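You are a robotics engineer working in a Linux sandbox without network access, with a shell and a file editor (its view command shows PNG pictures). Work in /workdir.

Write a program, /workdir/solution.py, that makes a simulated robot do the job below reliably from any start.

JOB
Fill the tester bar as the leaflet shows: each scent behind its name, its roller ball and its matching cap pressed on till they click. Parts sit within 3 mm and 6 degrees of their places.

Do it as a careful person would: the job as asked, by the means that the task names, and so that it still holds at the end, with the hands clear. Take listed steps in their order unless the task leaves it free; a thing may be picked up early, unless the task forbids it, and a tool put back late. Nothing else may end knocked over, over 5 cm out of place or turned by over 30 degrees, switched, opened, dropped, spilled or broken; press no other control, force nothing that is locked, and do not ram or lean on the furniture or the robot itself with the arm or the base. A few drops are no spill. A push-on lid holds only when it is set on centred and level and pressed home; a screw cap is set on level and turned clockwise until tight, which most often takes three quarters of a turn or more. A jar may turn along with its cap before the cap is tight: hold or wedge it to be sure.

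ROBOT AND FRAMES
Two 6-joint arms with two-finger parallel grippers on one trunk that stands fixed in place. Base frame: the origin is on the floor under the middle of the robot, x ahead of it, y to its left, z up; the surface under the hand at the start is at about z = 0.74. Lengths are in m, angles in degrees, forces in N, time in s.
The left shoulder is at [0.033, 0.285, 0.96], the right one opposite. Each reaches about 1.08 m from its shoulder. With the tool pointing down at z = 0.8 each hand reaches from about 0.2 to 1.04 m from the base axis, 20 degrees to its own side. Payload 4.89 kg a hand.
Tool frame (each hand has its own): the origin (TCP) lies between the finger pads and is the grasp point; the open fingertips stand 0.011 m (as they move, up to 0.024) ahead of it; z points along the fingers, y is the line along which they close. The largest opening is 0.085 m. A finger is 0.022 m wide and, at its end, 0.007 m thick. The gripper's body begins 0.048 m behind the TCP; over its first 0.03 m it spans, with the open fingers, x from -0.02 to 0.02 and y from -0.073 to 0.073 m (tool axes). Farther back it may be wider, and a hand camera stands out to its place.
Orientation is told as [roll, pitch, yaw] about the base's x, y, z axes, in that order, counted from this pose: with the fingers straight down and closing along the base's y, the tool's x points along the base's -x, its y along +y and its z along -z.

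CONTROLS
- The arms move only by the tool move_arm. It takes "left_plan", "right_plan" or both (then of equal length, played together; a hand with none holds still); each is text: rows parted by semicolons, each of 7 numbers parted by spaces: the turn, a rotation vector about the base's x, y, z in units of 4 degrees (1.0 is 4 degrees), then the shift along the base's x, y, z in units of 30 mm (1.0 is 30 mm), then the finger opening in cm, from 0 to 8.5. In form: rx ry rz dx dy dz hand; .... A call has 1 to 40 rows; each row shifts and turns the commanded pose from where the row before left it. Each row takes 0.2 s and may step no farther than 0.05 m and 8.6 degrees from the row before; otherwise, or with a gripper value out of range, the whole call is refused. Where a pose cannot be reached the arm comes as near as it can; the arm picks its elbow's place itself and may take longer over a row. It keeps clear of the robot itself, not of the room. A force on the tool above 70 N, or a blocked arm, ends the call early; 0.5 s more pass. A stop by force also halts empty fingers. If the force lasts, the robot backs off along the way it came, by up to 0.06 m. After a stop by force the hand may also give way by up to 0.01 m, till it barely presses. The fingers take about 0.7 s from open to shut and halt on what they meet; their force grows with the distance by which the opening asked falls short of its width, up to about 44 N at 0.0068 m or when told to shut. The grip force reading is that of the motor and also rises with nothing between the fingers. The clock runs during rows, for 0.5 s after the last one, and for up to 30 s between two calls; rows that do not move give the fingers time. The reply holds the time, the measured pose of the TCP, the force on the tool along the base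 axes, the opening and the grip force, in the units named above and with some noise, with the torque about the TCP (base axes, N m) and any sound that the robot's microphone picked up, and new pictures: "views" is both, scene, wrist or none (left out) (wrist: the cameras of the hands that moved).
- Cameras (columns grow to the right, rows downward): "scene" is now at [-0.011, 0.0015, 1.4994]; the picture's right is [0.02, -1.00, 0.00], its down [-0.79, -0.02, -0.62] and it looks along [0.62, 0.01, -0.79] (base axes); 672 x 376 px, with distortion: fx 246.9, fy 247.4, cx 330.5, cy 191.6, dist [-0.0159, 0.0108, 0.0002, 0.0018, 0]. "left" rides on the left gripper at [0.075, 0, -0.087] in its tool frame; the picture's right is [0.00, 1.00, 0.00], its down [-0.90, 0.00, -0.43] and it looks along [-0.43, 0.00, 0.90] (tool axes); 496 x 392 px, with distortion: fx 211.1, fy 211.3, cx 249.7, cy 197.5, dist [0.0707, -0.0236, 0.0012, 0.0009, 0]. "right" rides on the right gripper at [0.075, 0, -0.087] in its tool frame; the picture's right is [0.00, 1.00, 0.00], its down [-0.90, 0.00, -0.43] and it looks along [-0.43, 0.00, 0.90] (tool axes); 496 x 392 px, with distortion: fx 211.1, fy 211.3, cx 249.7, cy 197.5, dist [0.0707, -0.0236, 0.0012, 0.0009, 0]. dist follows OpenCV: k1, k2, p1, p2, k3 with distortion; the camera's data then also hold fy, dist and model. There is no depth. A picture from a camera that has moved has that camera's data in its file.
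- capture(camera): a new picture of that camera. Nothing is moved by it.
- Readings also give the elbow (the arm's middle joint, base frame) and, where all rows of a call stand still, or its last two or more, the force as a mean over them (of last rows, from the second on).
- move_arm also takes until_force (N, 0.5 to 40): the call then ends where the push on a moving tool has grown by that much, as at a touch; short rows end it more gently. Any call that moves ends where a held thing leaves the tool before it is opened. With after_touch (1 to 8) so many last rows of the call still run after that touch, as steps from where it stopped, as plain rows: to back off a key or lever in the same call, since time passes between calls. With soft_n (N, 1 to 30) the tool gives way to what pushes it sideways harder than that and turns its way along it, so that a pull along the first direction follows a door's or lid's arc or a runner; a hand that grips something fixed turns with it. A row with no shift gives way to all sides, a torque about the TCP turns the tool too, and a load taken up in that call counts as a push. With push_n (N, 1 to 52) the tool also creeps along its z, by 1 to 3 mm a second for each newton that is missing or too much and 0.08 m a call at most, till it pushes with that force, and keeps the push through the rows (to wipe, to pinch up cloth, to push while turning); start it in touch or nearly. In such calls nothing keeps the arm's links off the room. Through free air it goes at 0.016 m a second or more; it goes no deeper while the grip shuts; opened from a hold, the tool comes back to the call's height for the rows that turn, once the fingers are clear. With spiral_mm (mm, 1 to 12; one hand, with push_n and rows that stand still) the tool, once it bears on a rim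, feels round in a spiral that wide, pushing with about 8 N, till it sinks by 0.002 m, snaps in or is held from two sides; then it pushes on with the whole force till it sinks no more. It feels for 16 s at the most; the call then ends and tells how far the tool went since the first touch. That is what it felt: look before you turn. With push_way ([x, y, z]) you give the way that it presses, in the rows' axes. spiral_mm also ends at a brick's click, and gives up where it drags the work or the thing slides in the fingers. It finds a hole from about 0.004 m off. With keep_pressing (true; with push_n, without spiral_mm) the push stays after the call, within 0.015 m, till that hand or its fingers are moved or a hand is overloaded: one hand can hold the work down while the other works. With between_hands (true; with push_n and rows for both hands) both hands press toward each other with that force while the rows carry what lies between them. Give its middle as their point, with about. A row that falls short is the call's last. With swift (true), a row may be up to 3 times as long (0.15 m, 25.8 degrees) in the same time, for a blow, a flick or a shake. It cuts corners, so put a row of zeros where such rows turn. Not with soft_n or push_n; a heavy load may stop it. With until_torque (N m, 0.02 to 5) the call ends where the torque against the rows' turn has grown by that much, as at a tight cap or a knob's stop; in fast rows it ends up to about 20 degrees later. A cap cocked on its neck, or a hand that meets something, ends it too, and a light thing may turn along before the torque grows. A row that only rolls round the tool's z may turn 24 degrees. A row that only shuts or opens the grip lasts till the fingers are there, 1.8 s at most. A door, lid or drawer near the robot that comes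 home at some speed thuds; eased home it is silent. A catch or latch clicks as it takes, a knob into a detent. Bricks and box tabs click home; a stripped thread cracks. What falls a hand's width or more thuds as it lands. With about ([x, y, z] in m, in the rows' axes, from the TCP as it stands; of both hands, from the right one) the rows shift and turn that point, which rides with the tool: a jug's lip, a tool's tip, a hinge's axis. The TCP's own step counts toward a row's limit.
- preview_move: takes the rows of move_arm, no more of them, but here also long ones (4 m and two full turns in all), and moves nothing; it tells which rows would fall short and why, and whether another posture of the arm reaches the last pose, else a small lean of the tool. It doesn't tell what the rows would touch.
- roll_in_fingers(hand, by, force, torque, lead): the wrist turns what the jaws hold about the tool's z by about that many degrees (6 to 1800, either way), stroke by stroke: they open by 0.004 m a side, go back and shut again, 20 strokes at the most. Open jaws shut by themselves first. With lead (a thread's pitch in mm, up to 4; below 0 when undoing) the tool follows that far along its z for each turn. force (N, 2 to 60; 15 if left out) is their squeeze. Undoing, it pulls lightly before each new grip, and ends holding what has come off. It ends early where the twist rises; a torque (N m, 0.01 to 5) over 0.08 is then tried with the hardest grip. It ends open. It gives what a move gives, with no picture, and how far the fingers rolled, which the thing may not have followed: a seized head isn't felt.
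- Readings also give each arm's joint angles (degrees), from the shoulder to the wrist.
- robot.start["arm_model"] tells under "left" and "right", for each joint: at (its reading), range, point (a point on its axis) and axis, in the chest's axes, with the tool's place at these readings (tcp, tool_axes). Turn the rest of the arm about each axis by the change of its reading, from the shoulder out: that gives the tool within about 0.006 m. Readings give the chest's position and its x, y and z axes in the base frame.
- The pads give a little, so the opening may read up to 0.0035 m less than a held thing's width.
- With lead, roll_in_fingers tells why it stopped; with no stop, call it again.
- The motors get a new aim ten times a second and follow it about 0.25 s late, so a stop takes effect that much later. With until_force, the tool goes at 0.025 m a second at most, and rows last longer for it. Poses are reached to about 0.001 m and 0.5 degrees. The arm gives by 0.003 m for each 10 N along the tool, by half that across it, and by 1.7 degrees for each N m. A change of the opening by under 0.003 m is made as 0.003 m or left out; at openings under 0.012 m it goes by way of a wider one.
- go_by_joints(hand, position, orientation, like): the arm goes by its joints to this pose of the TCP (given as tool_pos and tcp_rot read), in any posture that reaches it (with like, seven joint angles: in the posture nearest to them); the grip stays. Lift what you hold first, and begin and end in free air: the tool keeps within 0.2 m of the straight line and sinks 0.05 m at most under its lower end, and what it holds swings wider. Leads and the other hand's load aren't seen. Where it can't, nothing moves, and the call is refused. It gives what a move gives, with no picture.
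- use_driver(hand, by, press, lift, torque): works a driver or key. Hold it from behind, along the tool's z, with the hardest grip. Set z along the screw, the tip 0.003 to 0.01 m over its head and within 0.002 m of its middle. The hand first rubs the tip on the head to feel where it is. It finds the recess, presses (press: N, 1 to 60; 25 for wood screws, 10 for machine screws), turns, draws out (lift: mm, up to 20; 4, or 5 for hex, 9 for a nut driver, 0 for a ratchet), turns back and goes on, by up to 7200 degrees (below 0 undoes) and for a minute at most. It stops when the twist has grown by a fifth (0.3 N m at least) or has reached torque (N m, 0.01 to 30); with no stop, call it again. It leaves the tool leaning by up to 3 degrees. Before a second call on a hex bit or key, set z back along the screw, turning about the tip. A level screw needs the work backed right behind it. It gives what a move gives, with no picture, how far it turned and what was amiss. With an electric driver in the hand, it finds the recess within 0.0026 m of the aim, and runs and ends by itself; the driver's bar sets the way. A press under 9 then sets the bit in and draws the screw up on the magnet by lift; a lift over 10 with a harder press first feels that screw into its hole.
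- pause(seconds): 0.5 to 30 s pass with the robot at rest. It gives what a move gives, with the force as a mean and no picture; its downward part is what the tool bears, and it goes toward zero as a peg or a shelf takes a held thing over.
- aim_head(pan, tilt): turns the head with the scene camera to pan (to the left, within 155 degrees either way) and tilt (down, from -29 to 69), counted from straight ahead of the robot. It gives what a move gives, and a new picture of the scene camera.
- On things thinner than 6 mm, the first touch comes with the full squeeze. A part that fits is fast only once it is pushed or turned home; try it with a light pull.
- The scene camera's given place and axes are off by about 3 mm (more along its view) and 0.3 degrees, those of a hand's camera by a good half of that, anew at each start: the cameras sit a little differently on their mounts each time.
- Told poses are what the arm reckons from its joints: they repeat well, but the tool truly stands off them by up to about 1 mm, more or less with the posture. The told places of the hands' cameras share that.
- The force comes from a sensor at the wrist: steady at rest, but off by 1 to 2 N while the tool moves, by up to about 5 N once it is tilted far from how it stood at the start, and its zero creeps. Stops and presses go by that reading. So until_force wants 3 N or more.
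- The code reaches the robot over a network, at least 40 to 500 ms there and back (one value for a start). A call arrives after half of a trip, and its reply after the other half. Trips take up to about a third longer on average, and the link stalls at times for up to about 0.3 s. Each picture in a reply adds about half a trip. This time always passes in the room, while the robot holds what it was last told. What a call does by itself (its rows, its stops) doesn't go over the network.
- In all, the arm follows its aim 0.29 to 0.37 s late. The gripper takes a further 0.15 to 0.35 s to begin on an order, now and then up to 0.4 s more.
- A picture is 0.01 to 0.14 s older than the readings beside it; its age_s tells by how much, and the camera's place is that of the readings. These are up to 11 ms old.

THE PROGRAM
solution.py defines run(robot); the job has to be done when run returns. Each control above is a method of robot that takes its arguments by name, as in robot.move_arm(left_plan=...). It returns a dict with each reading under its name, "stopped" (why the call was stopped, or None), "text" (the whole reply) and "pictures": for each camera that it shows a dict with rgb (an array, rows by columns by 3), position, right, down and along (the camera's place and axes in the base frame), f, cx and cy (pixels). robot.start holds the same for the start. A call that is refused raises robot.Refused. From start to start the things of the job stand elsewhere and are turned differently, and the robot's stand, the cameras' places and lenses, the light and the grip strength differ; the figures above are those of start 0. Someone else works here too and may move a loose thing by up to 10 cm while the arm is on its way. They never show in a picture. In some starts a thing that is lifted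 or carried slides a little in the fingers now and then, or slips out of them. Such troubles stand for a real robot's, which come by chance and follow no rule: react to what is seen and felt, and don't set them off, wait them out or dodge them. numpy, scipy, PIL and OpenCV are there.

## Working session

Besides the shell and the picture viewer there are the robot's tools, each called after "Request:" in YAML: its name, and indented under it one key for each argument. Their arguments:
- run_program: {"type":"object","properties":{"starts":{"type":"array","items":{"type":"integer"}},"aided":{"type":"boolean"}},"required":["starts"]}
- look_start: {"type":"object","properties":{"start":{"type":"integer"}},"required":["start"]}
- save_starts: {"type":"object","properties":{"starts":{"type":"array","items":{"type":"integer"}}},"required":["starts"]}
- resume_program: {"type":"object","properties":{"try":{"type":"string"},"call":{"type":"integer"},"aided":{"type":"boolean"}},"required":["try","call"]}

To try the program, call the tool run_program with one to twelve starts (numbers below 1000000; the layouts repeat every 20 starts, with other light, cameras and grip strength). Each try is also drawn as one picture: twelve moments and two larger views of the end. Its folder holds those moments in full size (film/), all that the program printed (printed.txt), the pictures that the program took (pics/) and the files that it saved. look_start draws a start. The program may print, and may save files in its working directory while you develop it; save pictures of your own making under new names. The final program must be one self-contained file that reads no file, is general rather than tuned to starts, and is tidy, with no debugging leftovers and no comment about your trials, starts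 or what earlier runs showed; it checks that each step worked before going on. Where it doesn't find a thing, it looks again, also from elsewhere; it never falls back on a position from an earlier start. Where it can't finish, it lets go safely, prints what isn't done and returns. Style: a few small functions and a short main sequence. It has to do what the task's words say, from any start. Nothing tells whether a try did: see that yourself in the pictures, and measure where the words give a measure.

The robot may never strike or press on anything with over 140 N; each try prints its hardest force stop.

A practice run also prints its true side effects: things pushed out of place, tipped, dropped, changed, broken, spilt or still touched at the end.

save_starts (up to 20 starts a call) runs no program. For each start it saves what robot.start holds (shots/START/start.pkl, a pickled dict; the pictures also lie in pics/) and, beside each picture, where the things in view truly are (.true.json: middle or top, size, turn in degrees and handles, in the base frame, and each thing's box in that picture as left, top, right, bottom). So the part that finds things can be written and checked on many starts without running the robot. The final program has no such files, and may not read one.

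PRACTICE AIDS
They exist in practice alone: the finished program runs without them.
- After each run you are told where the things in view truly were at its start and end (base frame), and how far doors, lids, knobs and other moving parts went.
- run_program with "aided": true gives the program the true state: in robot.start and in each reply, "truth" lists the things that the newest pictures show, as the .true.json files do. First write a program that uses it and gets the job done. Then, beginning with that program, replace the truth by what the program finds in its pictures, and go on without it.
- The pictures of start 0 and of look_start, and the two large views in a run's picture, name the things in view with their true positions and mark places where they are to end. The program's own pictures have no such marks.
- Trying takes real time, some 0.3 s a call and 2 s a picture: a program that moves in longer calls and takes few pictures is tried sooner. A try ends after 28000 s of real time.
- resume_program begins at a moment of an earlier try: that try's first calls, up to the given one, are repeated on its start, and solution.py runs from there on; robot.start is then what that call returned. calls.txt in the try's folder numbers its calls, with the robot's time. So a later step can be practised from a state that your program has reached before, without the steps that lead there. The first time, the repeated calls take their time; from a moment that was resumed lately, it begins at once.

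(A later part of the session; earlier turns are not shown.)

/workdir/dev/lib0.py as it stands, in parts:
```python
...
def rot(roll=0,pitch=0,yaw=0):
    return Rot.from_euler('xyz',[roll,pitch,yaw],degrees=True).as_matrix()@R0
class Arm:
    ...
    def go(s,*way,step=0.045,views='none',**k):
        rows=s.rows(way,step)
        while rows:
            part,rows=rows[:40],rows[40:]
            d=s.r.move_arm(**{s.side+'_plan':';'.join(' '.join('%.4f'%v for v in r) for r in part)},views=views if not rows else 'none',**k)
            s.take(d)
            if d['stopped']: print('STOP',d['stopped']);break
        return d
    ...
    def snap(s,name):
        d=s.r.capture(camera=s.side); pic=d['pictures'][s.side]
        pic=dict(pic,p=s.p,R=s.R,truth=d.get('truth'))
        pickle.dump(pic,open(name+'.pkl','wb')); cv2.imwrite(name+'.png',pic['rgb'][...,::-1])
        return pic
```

```bash
cd /workdir; ls runs/003_start0 runs/003_start0/*/ | head -70; cat runs/003_start0/calls.txt | cut -c1-200 | head; head -c 4000 runs/003_start0/printed.txt | tail -c 1800; cat > dev/tile.py <<'E'
import sys,cv2,numpy as np
# tile.py out scale cols rot files...
out,s,cols,r=sys.argv[1],float(sys.argv[2]),int(sys.argv[3]),int(sys.argv[4])
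ims=[]
for f in sys.argv[5:]:
    im=cv2.imread(f)
    if r: im=im[::-1,::-1]
    im=cv2.resize(im,None,fx=s,fy=s,interpolation=cv2.INTER_CUBIC if s>=1 else cv2.INTER_AREA)
    cv2.putText(im,f.split('/')[-1][:-4],(5,18),0,0.6,(0,255,255),2)
    ims.append(im)
h=max(i.shape[0] for i in ims);w=max(i.shape[1] for i in ims)
ims=[cv2.copyMakeBorder(i,0,h-i.shape[0],0,w-i.shape[1],0) for i in ims]
while len(ims)%cols: ims.append(np.zeros_like(ims[0]))
cv2.imwrite(out,np.vstack([np.hstack(ims[i:i+cols]) for i in range(0,len(ims),cols)]))
E
```

```text
runs/003_start0:
bar0.pkl
bar0.png
bar1.pkl
bar1.png
bot0.pkl
bot0.png
calls.txt
cap0.pkl
cap0.png
cup0.pkl
cup0.png
film
film.png
leaf0.pkl
leaf0.png
leaf1.pkl
leaf1.png
leaf2.pkl
leaf2.png
leaf3.pkl
leaf3.png
leaf4.pkl
leaf4.png
leaf5.pkl
leaf5.png
leaf6.pkl
leaf6.png
pics
printed.txt
rol0.pkl
rol0.png
solution.py

runs/003_start0/film/:
00_0s.png
01_6s.png
02_6s.png
03_12s.png
04_20s.png
05_20s.png
06_25s.png
07_25s.png
08_32s.png
09_38s.png
10_38s.png
11_38s.png

runs/003_start0/pics/:
000_left.json
000_left.png
000_right.json
000_right.png
000_scene.json
000_scene.png
002_right.json
002_right.png
006_right.json
006_right.png
008_right.json
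008_right.png
010_right.json
010_right.png
013_right.json
013_right.png
015_right.json
015_right.png
017_right.json
017_right.png
020_right.json
1 2.0 s move_arm
2 2.4 s capture
3 4.2 s move_arm
4 5.9 s move_arm
5 6.2 s capture
6 8.1 s move_arm
7 8.4 s capture
8 10.1 s move_arm
9 10.5 s capture
10 12.4 s move_arm
ller ball', 'centre': [0.606, -0.313, 0.757], 'size': [0.013, 0.013, 0.023], 'yaw': -67.0, 'tilt': 0, 'foot_top_z': [0.746, 0.769]}]
['Refused', 'start']
 right t=2.0 [ 0.6198 -0.03    0.9803] [-0.2, -44.8, 0.2] F [-0.5  1.9 -0.2] w 0.0852 0.0 ["right joints allow a turn about the tool's z of: [150.0, -190.0]"]
time_s: 2.0
left_tool_pos: [0.5274, 0.1885, 0.9968]
left_tcp_rot: [0.0, 0.1, 0.0]
left_ft_force: [0.3, 0.5, 0.6]
left_moment: [-0.07, 0.04, -0.01]
left_gripper_width: 0.0852
left_grip_force: 0.0
left_joint angles: [11.4, 5.4, 0.0, 106.2, 111.5, 89.9, 11.4]
left_elbow: [0.098, 0.405, 1.383]
right_tool_pos: [0.6198, -0.03, 0.9803]
right_tcp_rot: [-0.2, -44.8, 0.2]
right_ft_force: [-0.5, 1.9, -0.2]
right_moment: [-0.16, -0.21, -0.13]
right_gripper_width: 0.0852
right_grip_force: 0.0
right_joint angles: [31.0, 23.3, 0.0, 108.9, 172.5, 111.3, 23.0]
right_elbow: [0.2001, -0.3269, 1.35]
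right joints allow a turn about the tool's z of: [150.0, -190.0]
chest position: [-0.0001, -0.0, 0.9601]
chest axes: [[1.0, 0.0, 0.0], [0.0, 1.0, 0.0], [0.0, 0.0, 1.0]]
head pan, tilt: [1.1, 52.0]
 right t=5.9 [ 0.7801 -0.      1.0296] [-0.3, -35.0, 0.2] F [-0.1  1.3  1.3] w 0.0852 0.1 ["right joints allow a turn about the tool's z of: [150.0, -190.0]"]
 right t=8.1 [ 0.7798 -0.1     1.0304] [0.5, -35.3, -0.3] F [-0.5  1.9  0.6] w 0.0852 0.1 ["right joints allow a turn about the tool's z of: [160.0, -190.0]"]
 right t=10.1 [ 0.7803 -0.1999  1.0301] [-0.1, -34.9, 0.1] F [-0.2  2.1  0.7] w 0.0852 0.0 ["right joints allow a turn about the tool's z of: [160.0, -180.0]"]
 right t=12.4 [ 0.7396 -0.1995  0.8801] [-0.2, -35.0, 0.1] F [0.  2.4 1. ] w 0.0852 0.0 ["right joints allow a turn about the tool's z of: [160.0, -180.0]"]
 right t=14.6 [ 0.7395 -0.0997  0.8793] [0.1, -35.1, -0.2] F [0.4 1.
```

```bash
cd /workdir; R=runs/003_start0; python3 dev/tile.py dev/a.png 1.3 3 1 $R/leaf{1,2,3,6,5,4}.png; python3 dev/tile.py dev/b.png 1.3 3 0 $R/{bar0,bar1,rol0,bot0,cap0,cup0}.png
```

```text
(no output)
```

View /workdir/dev/a.png

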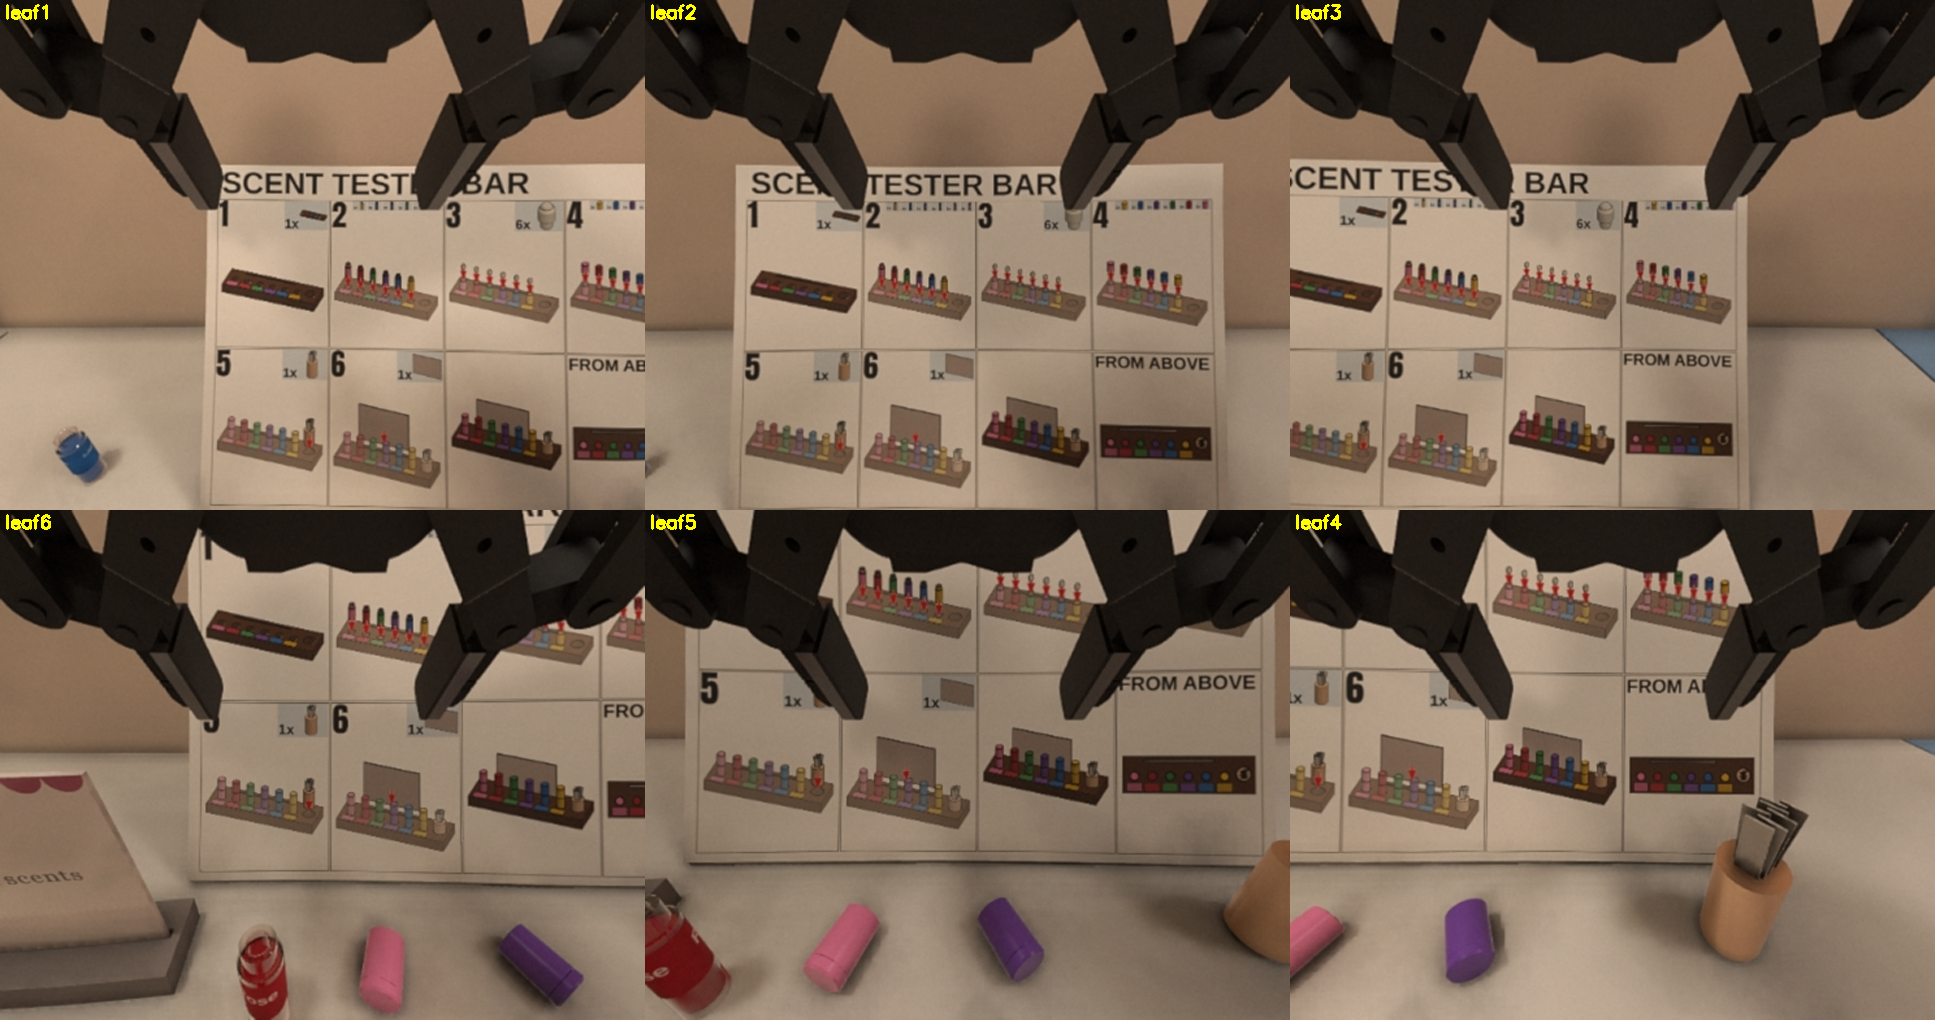

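View /workdir/dev/b.png

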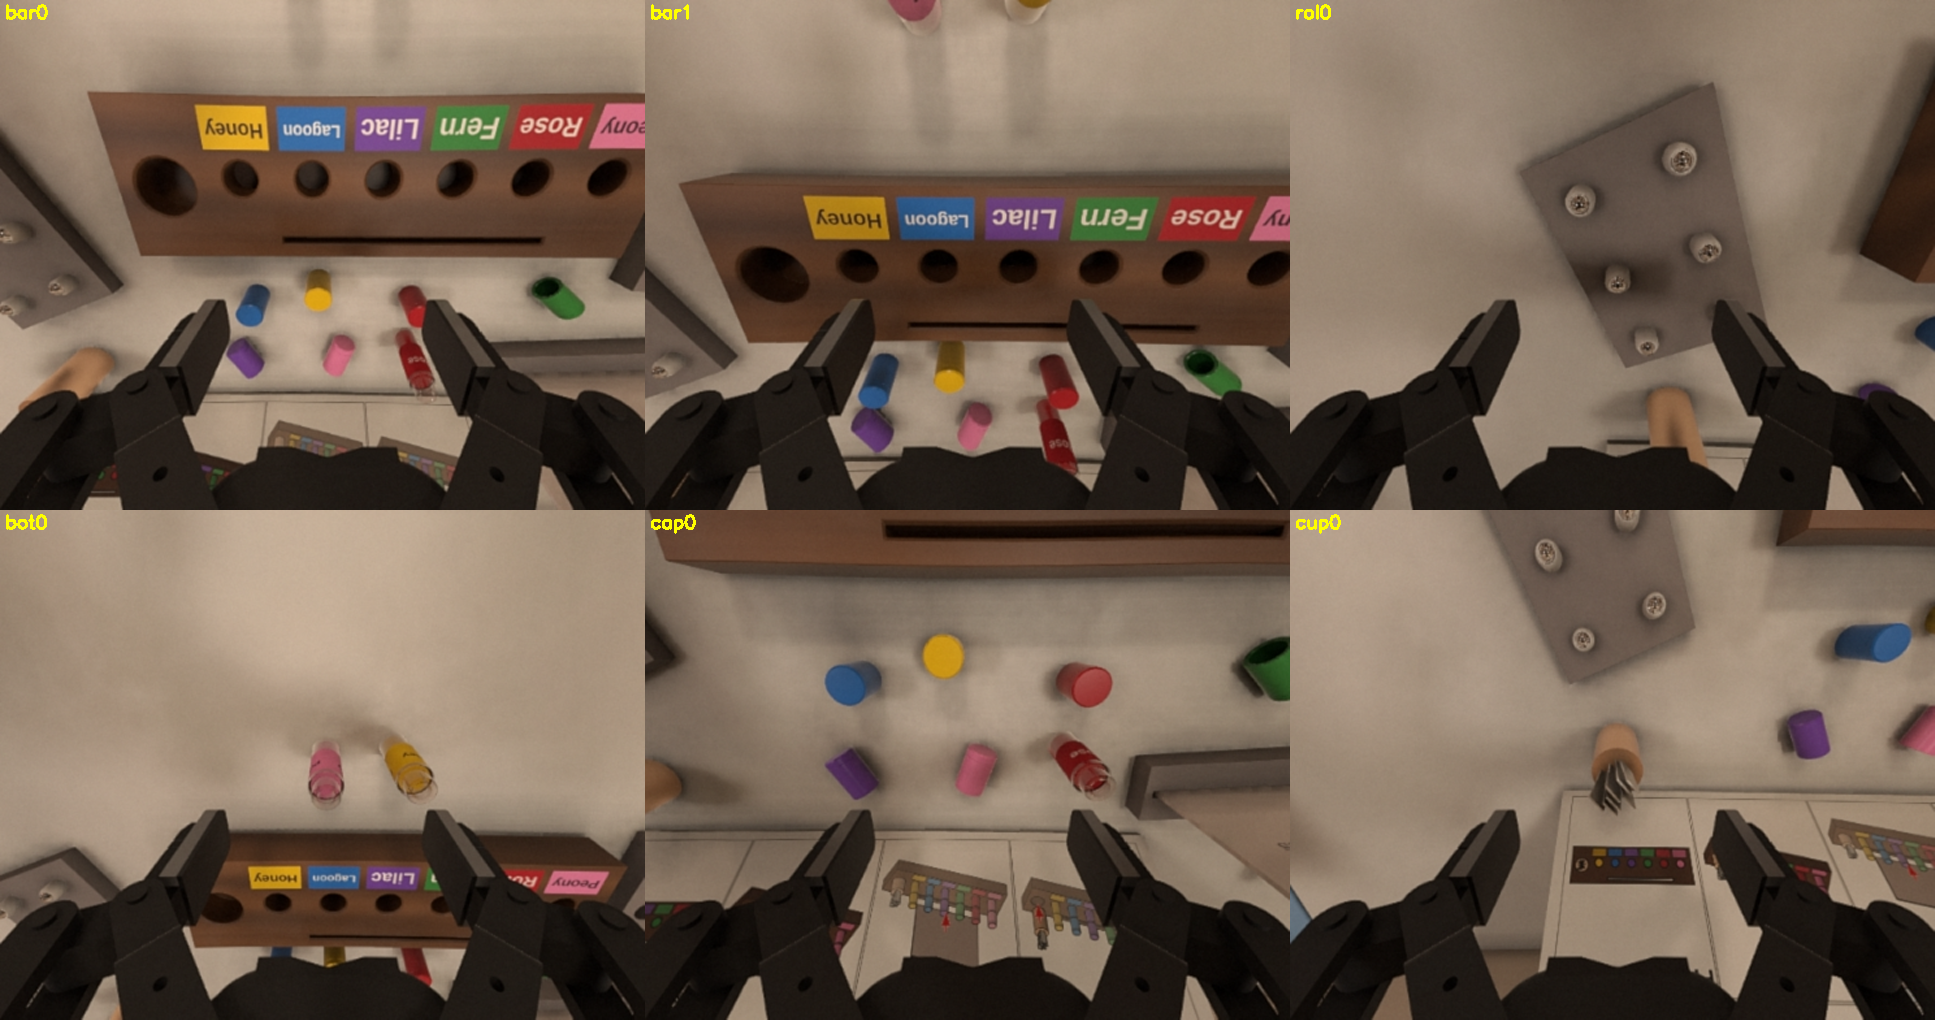

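```bash
cd /workdir; R=runs/003_start0; python3 - <<'E'
import cv2,numpy as np
R='runs/003_start0/'
def c(n,x0,y0,w,h,s,r=False):
    im=cv2.imread(R+n+'.png')[y0:y0+h,x0:x0+w]
    if r: im=im[::-1,::-1]
    return cv2.resize(im,(w*s,h*s),interpolation=cv2.INTER_CUBIC)
a=np.hstack([c('bot0',220,150,130,90,6),c('rol0',200,100,130,90,6)])
b=np.hstack([c('bar0',90,100,130,90,6),c('leaf1',40,180,130,90,6,True)])
d=np.hstack([c('leaf6',210,0,130,90,6,True),c('leaf5',280,0,130,90,6,True)])
cv2.imwrite('dev/a.png',np.vstack([a,b,d]))
E
```

```text
(no output)
```

View /workdir/dev/a.png

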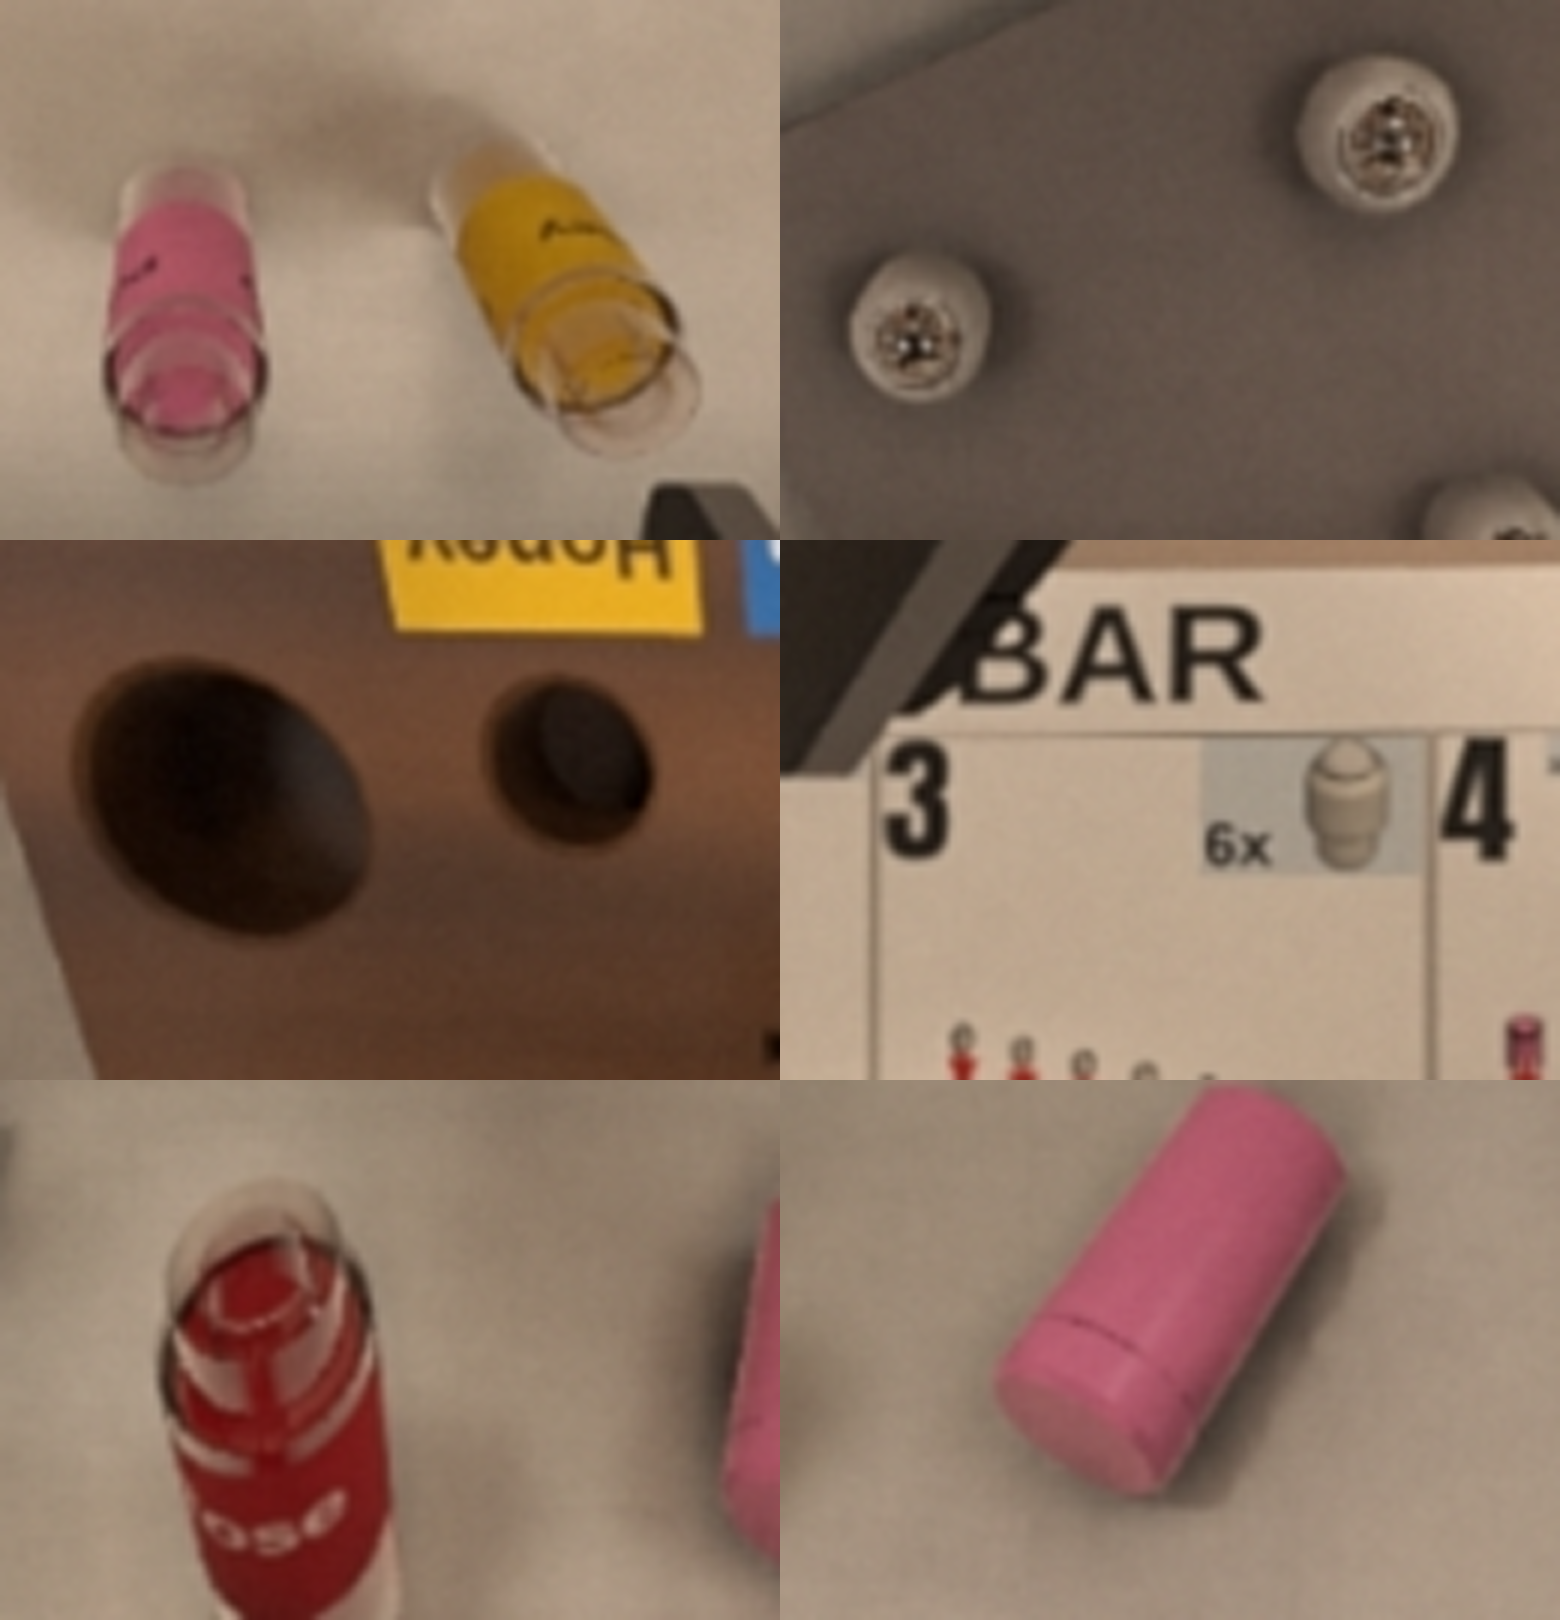

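View /workdir/runs/003_start0/film.png

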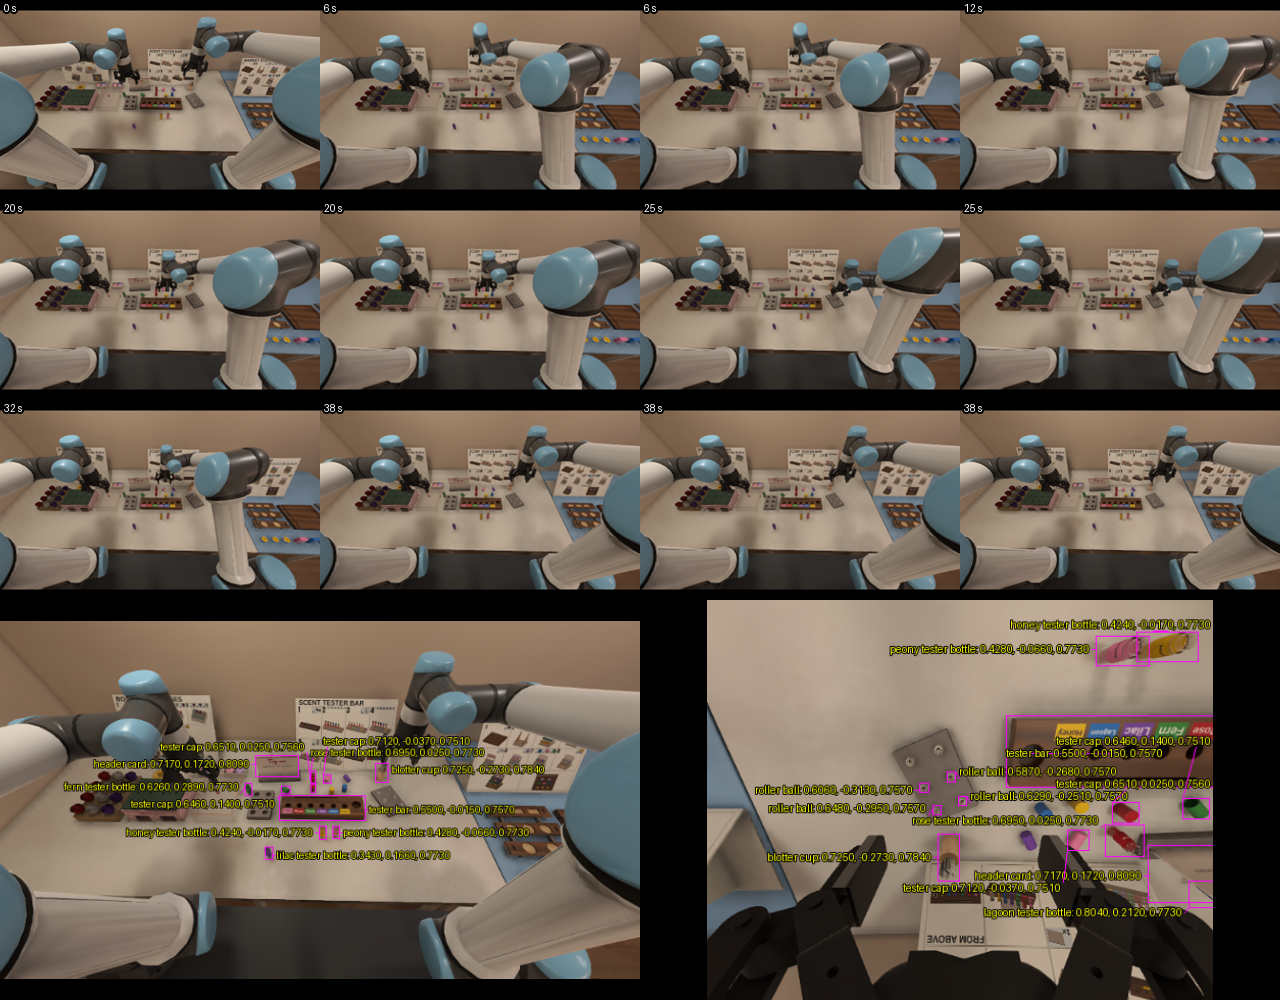

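```bash
cd /workdir; cat > dev/geo.py <<'E'
import numpy as np, cv2, pickle
def project(pic,P):
    Q=(np.asarray(P,float)-pic['position'])@np.array([pic['right'],pic['down'],pic['along']]).T
    x,y=Q[...,0]/Q[...,2],Q[...,1]/Q[...,2]
    k1,k2,p1,p2,_=pic['dist']; r=x*x+y*y; g=1+k1*r+k2*r*r
    return np.stack([pic['f']*(x*g+2*p1*x*y+p2*(r+2*x*x))+pic['cx'],pic['fy']*(y*g+p1*(r+2*y*y)+2*p2*x*y)+pic['cy']],-1)
def rays(pic,uv):
    K=np.array([[pic['f'],0,pic['cx']],[0,pic['fy'],pic['cy']],[0,0,1]])
    n=cv2.undistortPointsIter(np.asarray(uv,float).reshape(-1,1,2),K,np.array(pic['dist'],float),None,None,(3,30,1e-9)).reshape(-1,2)
    return np.c_[n,np.ones(len(n))]@np.array([pic['right'],pic['down'],pic['along']])
def onplane(pic,uv,z):
    d=rays(pic,uv); return pic['position']+d*((z-pic['position'][2])/d[:,2])[:,None]
def rect(pic,o,ex,ey,w,h,res):
    u,v=np.meshgrid(np.arange(-w/2,w/2,res),np.arange(-h/2,h/2,res))
    P=np.array(o)+u[...,None]*np.array(ex)+v[...,None]*np.array(ey)
    m=project(pic,P).astype(np.float32)
    return cv2.remap(pic['rgb'],m[...,0],m[...,1],cv2.INTER_CUBIC)
def grid(im,w,h,res,step=0.01):
    im=im.copy()
    for u in np.arange(-1,1,step):
        x=int(round((u+w/2)/res)); y=int(round((u+h/2)/res))
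        if 0<=x<im.shape[1]:
            im[::6,x]=(0,255,255); cv2.putText(im,'%d'%round(u*1000),(x-10,12),0,.35,(255,255,0))
        if 0<=y<im.shape[0]:
            im[y,::6]=(0,255,255); cv2.putText(im,'%d'%round(u*1000),(0,y),0,.35,(255,255,0))
    return im
E
python3 - <<'E'
import sys; sys.path.insert(0,'dev')
from geo import *
out=[]
for n in ['bar0','bar1']:
    p=pickle.load(open(f'runs/003_start0/{n}.pkl','rb'))
    out.append(grid(rect(p,[.55,-.015,.774],[0,-1,0],[-1,0,0],.35,.12,.0002),.35,.12,.0002))
cv2.imwrite('dev/a.png',np.vstack(out)[...,::-1])
E
```

```text
(no output)
```

View /workdir/dev/a.png

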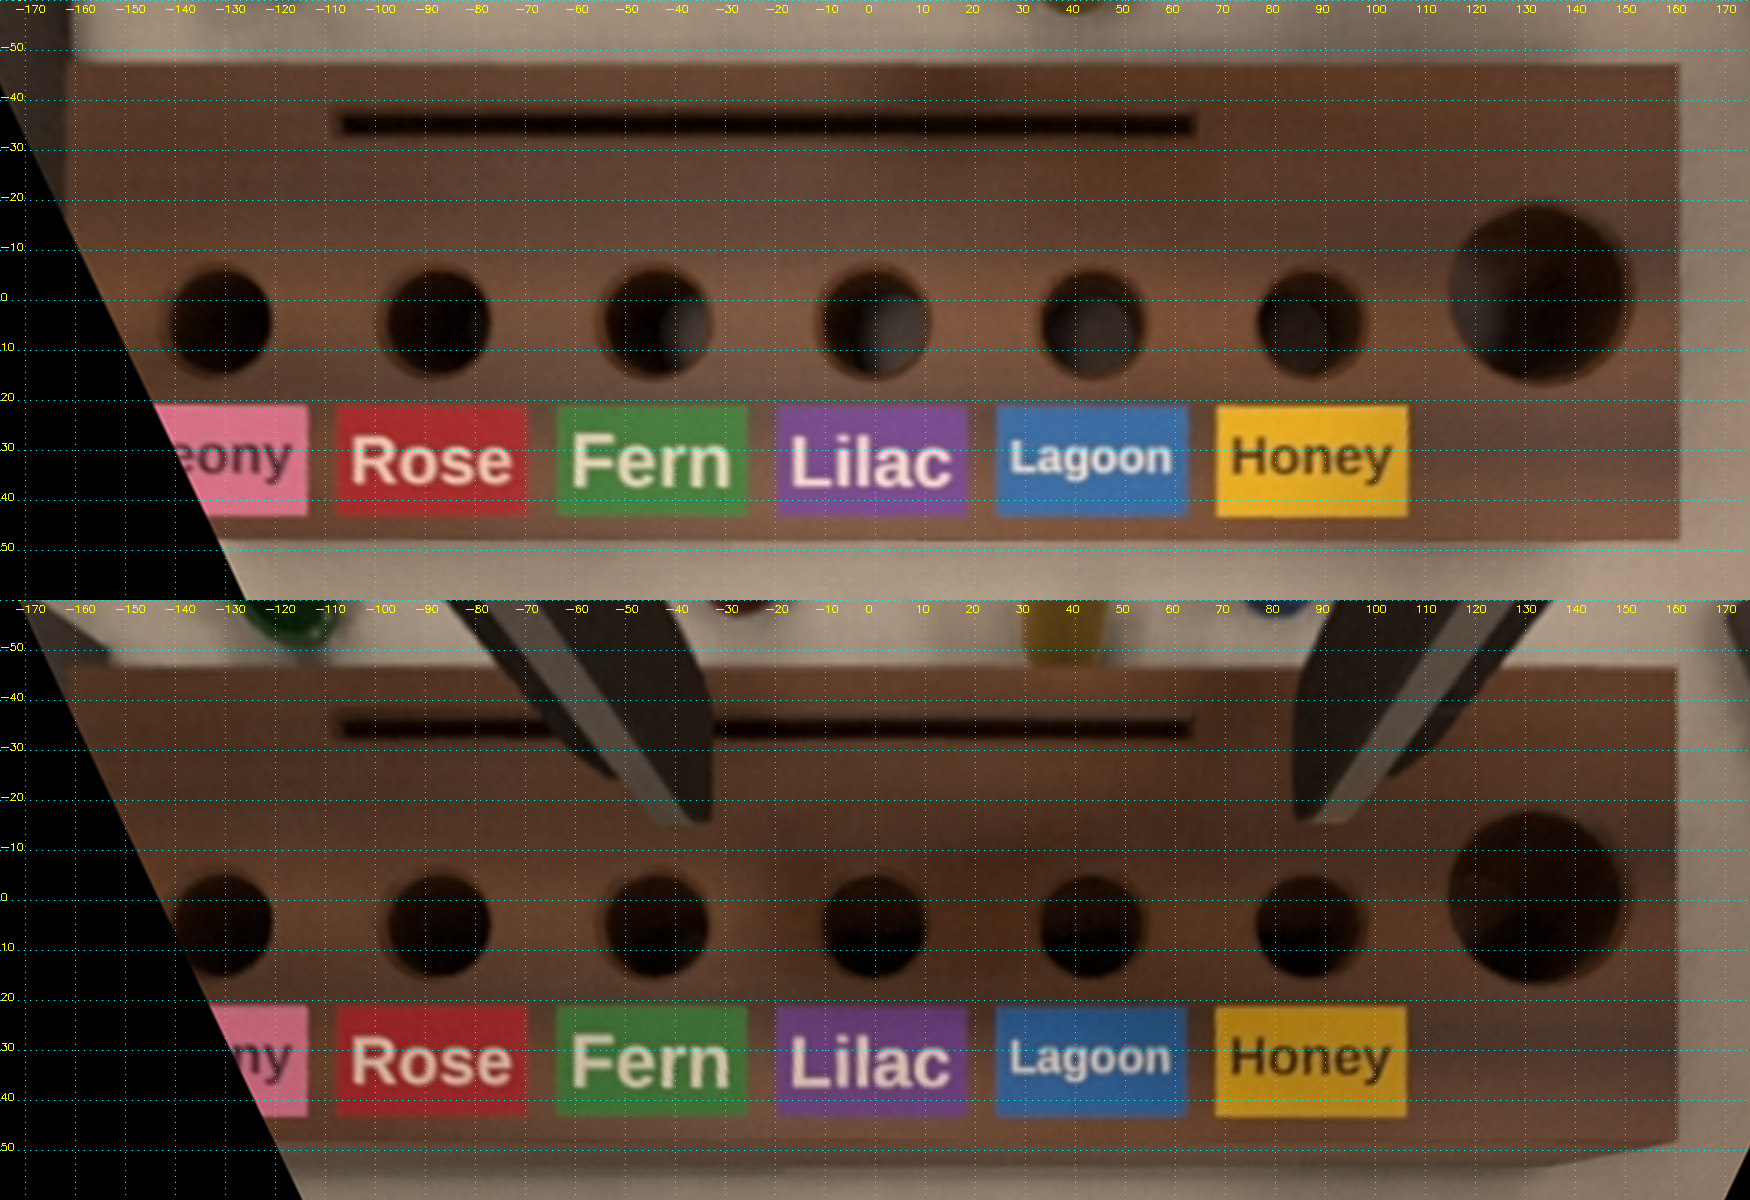

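```bash
cd /workdir; cat >> dev/lib0.py <<'E'
def info(a,tag=''):
    d=a.d
    ex=[l for l in d['text'].split('\n') if not l.startswith(('left_','right_','chest','head','time_s','left joints','right joints'))]
    print(tag,'t=%.1f'%d['time_s'],a.p,d[a.side+'_tcp_rot'],'F',a.F,'M',d[a.side+'_moment'],'w',a.width,d[a.side+'_grip_force'],ex,{k:v for k,v in d.items() if not k.startswith(('left_','right_','chest','head','time_s','text','pictures','truth','left j','right j')) and v})
def tr(a,name):
    t=a.r.capture(camera='scene')['truth']
    t=t['things'] if isinstance(t,dict) else t
    for x in t:
        if any(n in x['name'] for n in name.split(',')): print('    ',x['name'],x['centre'],x['yaw'],x['tilt'],x['foot_top_z'])
E
cat > dev/e2.py <<'E'
def run(robot):
    L,A=Arm(robot,'left'),Arm(robot,'right')
    # side camera
    L.go(([0.50,0.17,0.95],rot(0,0,-90)))
    L.go(([0.50,0.15,0.84],Rot.from_euler('x',-45,degrees=True).as_matrix()@rot(0,0,-90)));info(L)
    b=np.array([0.424,-0.017,0.797]); up=np.array([0,0,1.])
    A.go((b+0.08*up,rot(0,0,90),0.04),(b,),(b,));info(A,'at bottle')
    A.go((A.p,None,0.0));info(A,'grip');A.snap('g0')
    A.go((b+0.06*up,rot()));info(A,'lift');A.snap('g1');tr(A,'honey')
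    h=np.array([0.546,-0.103,0.797+0.034])
    A.go((h+0.03*up,),(h+0.005*up,));info(A,'over');A.snap('g2');L.snap('s2');tr(A,'honey')
    A.go((h-0.04*up,),until_force=8,step=0.005);info(A,'in');tr(A,'honey,bar')
    A.go((A.p,None,0.035));info(A,'open');A.go((A.p+0.06*up,));A.snap('g3');L.snap('s3');tr(A,'honey,bar')
    r=np.array([0.587,-0.268,0.759+0.017])
    A.go((r+0.08*up,None,0.03),(r+0.02*up,));A.snap('r0')
    A.go((r,),step=0.01,until_force=5);info(A,'at roller')
    A.go((A.p,None,0.0));info(A,'grip');A.snap('r1')
    A.go((A.p+0.02*up,),step=0.005);info(A,'lift');A.snap('r2');tr(A,'roller')
    h[2]=0.87
    A.go(([r[0],r[1],0.87],),(h,));A.snap('r3');L.snap('s4');tr(A,'roller')
    A.go((h-0.06*up,),until_force=4,step=0.005);info(A,'touch');L.snap('s5');tr(A,'roller')
    for i in range(10):
        A.go((A.p-0.002*up,),(A.p-0.002*up,));info(A,'push')
        if abs(A.F[2])>50: break
    tr(A,'roller,honey');L.snap('s6')
    A.go((A.p+0.003*up,));A.go((A.p,None,0.03));A.go((h,));L.snap('s7');A.snap('r4');tr(A,'roller,honey')
E
cat dev/lib0.py dev/e2.py > solution.py
```

```text
(no output)
```

Request:
run_program:
  starts: [0]
  aided: true

```text
start 0: the program ran to its end; ended at 63 s after 52 calls; force stops 0; side effects: none; picture: runs/004_start0/film.png
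truly, at the start (base frame, m): tester bar middle [0.55, -0.015, 0.757], turned -90.0 degrees; peony tester bottle middle [0.428, -0.066, 0.773], turned 170.0 degrees; rose tester bottle middle [0.695, 0.025, 0.773], turned -100.0 degrees; fern tester bottle middle [0.626, 0.289, 0.773], turned 59.0 degrees; lilac tester bottle middle [0.343, 0.166, 0.773], turned 29.0 degrees; lagoon tester bottle middle [0.804, 0.212, 0.773], turned 34.0 degrees; honey tester bottle middle [0.424, -0.017, 0.773], turned -121.0 degrees; blotter cup middle [0.725, -0.273, 0.784], turned -141.0 degrees; header card middle [0.717, 0.172, 0.809], turned -86.0 degrees; roller ball middle [0.629, -0.251, 0.757], turned -67.0 degrees; tester cap middle [0.712, -0.037, 0.751], turned -18.0 degrees; roller ball middle [0.648, -0.295, 0.757], turned -67.0 degrees; tester cap middle [0.651, 0.025, 0.756], turned -87.0 degrees; roller ball middle [0.587, -0.268, 0.757], turned -67.0 degrees; tester cap middle [0.646, 0.14, 0.751], turned -129.0 degrees; roller ball middle [0.606, -0.313, 0.757], turned -67.0 degrees
truly, at the end (base frame, m): tester bar middle [0.55, -0.015, 0.757], turned -90.0 degrees; peony tester bottle middle [0.428, -0.066, 0.773], turned 170.0 degrees; rose tester bottle middle [0.695, 0.025, 0.773], turned -100.0 degrees; lilac tester bottle middle [0.343, 0.166, 0.773], turned 29.0 degrees; honey tester bottle middle [0.546, -0.103, 0.783], turned 145.0 degrees; blotter cup middle [0.725, -0.273, 0.784], turned -141.0 degrees; header card middle [0.717, 0.172, 0.809], turned -86.0 degrees; roller ball middle [0.631, -0.25, 0.757], turned -71.0 degrees; tester cap middle [0.712, -0.037, 0.751], turned -18.0 degrees; roller ball middle [0.649, -0.295, 0.757], turned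 -71.0 degrees; tester cap middle [0.651, 0.025, 0.756], turned -87.0 degrees; roller ball middle [0.546, -0.103, 0.82], turned -69.0 degrees; tester cap middle [0.646, 0.14, 0.751], turned -129.0 degrees; roller ball middle [0.606, -0.312, 0.757], turned -66.0 degrees; tester cap middle [0.715, -0.125, 0.751], turned 29.0 degrees; roller ball middle [0.546, -0.286, 0.757], turned -73.0 degrees
pose now lies on the row's line, as far along as the tool got", 'stopped in row 9 (right hand)': "the force on the tool changed by as much as was asked; the commanded pose now lies on the row's line, as far along as the tool got"}
     roller ball [0.631, -0.25, 0.757] -71.0 0 [0.746, 0.769]
     roller ball [0.649, -0.295, 0.757] -71.0 1 [0.746, 0.769]
     roller ball [0.547, -0.103, 0.821] -69.0 0 [0.809, 0.832]
     roller ball [0.606, -0.312, 0.757] -66.0 0 [0.746, 0.769]
     roller ball [0.546, -0.286, 0.757] -73.0 0 [0.746, 0.769]
push t=43.8 [ 0.5456 -0.1032  0.8408] [0.1, -0.3, 0.1] F [-0.5  1.   4.6] M [-0.01, -0.06, 0.0] w 0.0132 43.7 [] {}
push t=45.1 [ 0.5464 -0.1028  0.8407] [0.1, -0.3, 0.1] F [-1.5  0.9  9.2] M [-0.09, -0.09, -0.01] w 0.0132 44.2 [] {}
push t=46.5 [ 0.5463 -0.1032  0.8406] [0.1, -0.4, 0.1] F [-1.   1.2 13.6] M [-0.07, -0.06, -0.01] w 0.0132 43.3 [] {}
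push t=47.8 [ 0.5465 -0.1027  0.8404] [0.1, -0.5, 0.1] F [-1.1  0.4 17.5] M [-0.07, -0.03, 0.0] w 0.0132 43.7 [] {}
push t=49.1 [ 0.5464 -0.1028  0.8394] [0.2, -0.5, 0.1] F [-1.7  1.3 19.8] M [-0.1, 0.03, 0.0] w 0.0132 43.6 ['heard: snap'] {'heard': 'snap'}
push t=50.5 [ 0.5465 -0.1028  0.8394] [0.2, -0.5, 0.1] F [-2.7  1.  25. ] M [-0.07, 0.08, 0.0] w 0.0132 43.9 [] {}
push t=51.9 [ 0.5469 -0.1027  0.8392] [0.2, -0.6, 0.2] F [-3.6  0.8 29.1] M [-0.11, 0.04, 0.0] w 0.0132 43.7 [] {}
push t=53.3 [ 0.5473 -0.1027  0.8392] [0.2, -0.6, 0.1] F [-4.2  0.3 31.9] M [-0.12, 0.07, 0.0] w 0.0132 43.7 [] {}
push t=54.6 [ 0.5472 -0.1026  0.8391] [0.2, -0.8, 0.1] F [-4.   0.1 36. ] M [-0.15, 0.01, 0.0] w 0.0132 43.3 [] {}
push t=56.0 [ 0.5473 -0.1024  0.839 ] [0.2, -0.9, 0.1] F [-4.6 -0.3 40.8] M [-0.17, 0.05, -0.01] w 0.0132 43.5 [] {}
     honey tester bottle [0.547, -0.103, 0.783] 145.0 2 [0.749, 0.816]
     roller ball [0.631, -0.25, 0.757] -71.0 0 [0.746, 0.769]
     roller ball [0.649, -0.295, 0.757] -71.0 1 [0.746, 0.769]
     roller ball [0.548, -0.103, 0.819] -69.0 2 [0.808, 0.831]
     roller ball [0.606, -0.312, 0.757] -66.0 0 [0.746, 0.769]
     roller ball [0.546, -0.286, 0.757] -73.0 0 [0.746, 0.769]
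     honey tester bottle [0.546, -0.103, 0.783] 145.0 0 [0.75, 0.816]
     roller ball [0.631, -0.25, 0.757] -71.0 0 [0.746, 0.769]
     roller ball [0.649, -0.295, 0.757] -71.0 1 [0.746, 0.769]
     roller ball [0.546, -0.103, 0.82] -69.0 0 [0.808, 0.831]
     roller ball [0.606, -0.312, 0.757] -66.0 0 [0.746, 0.769]
     roller ball [0.546, -0.286, 0.757] -73.0 0 [0.746, 0.769]
```

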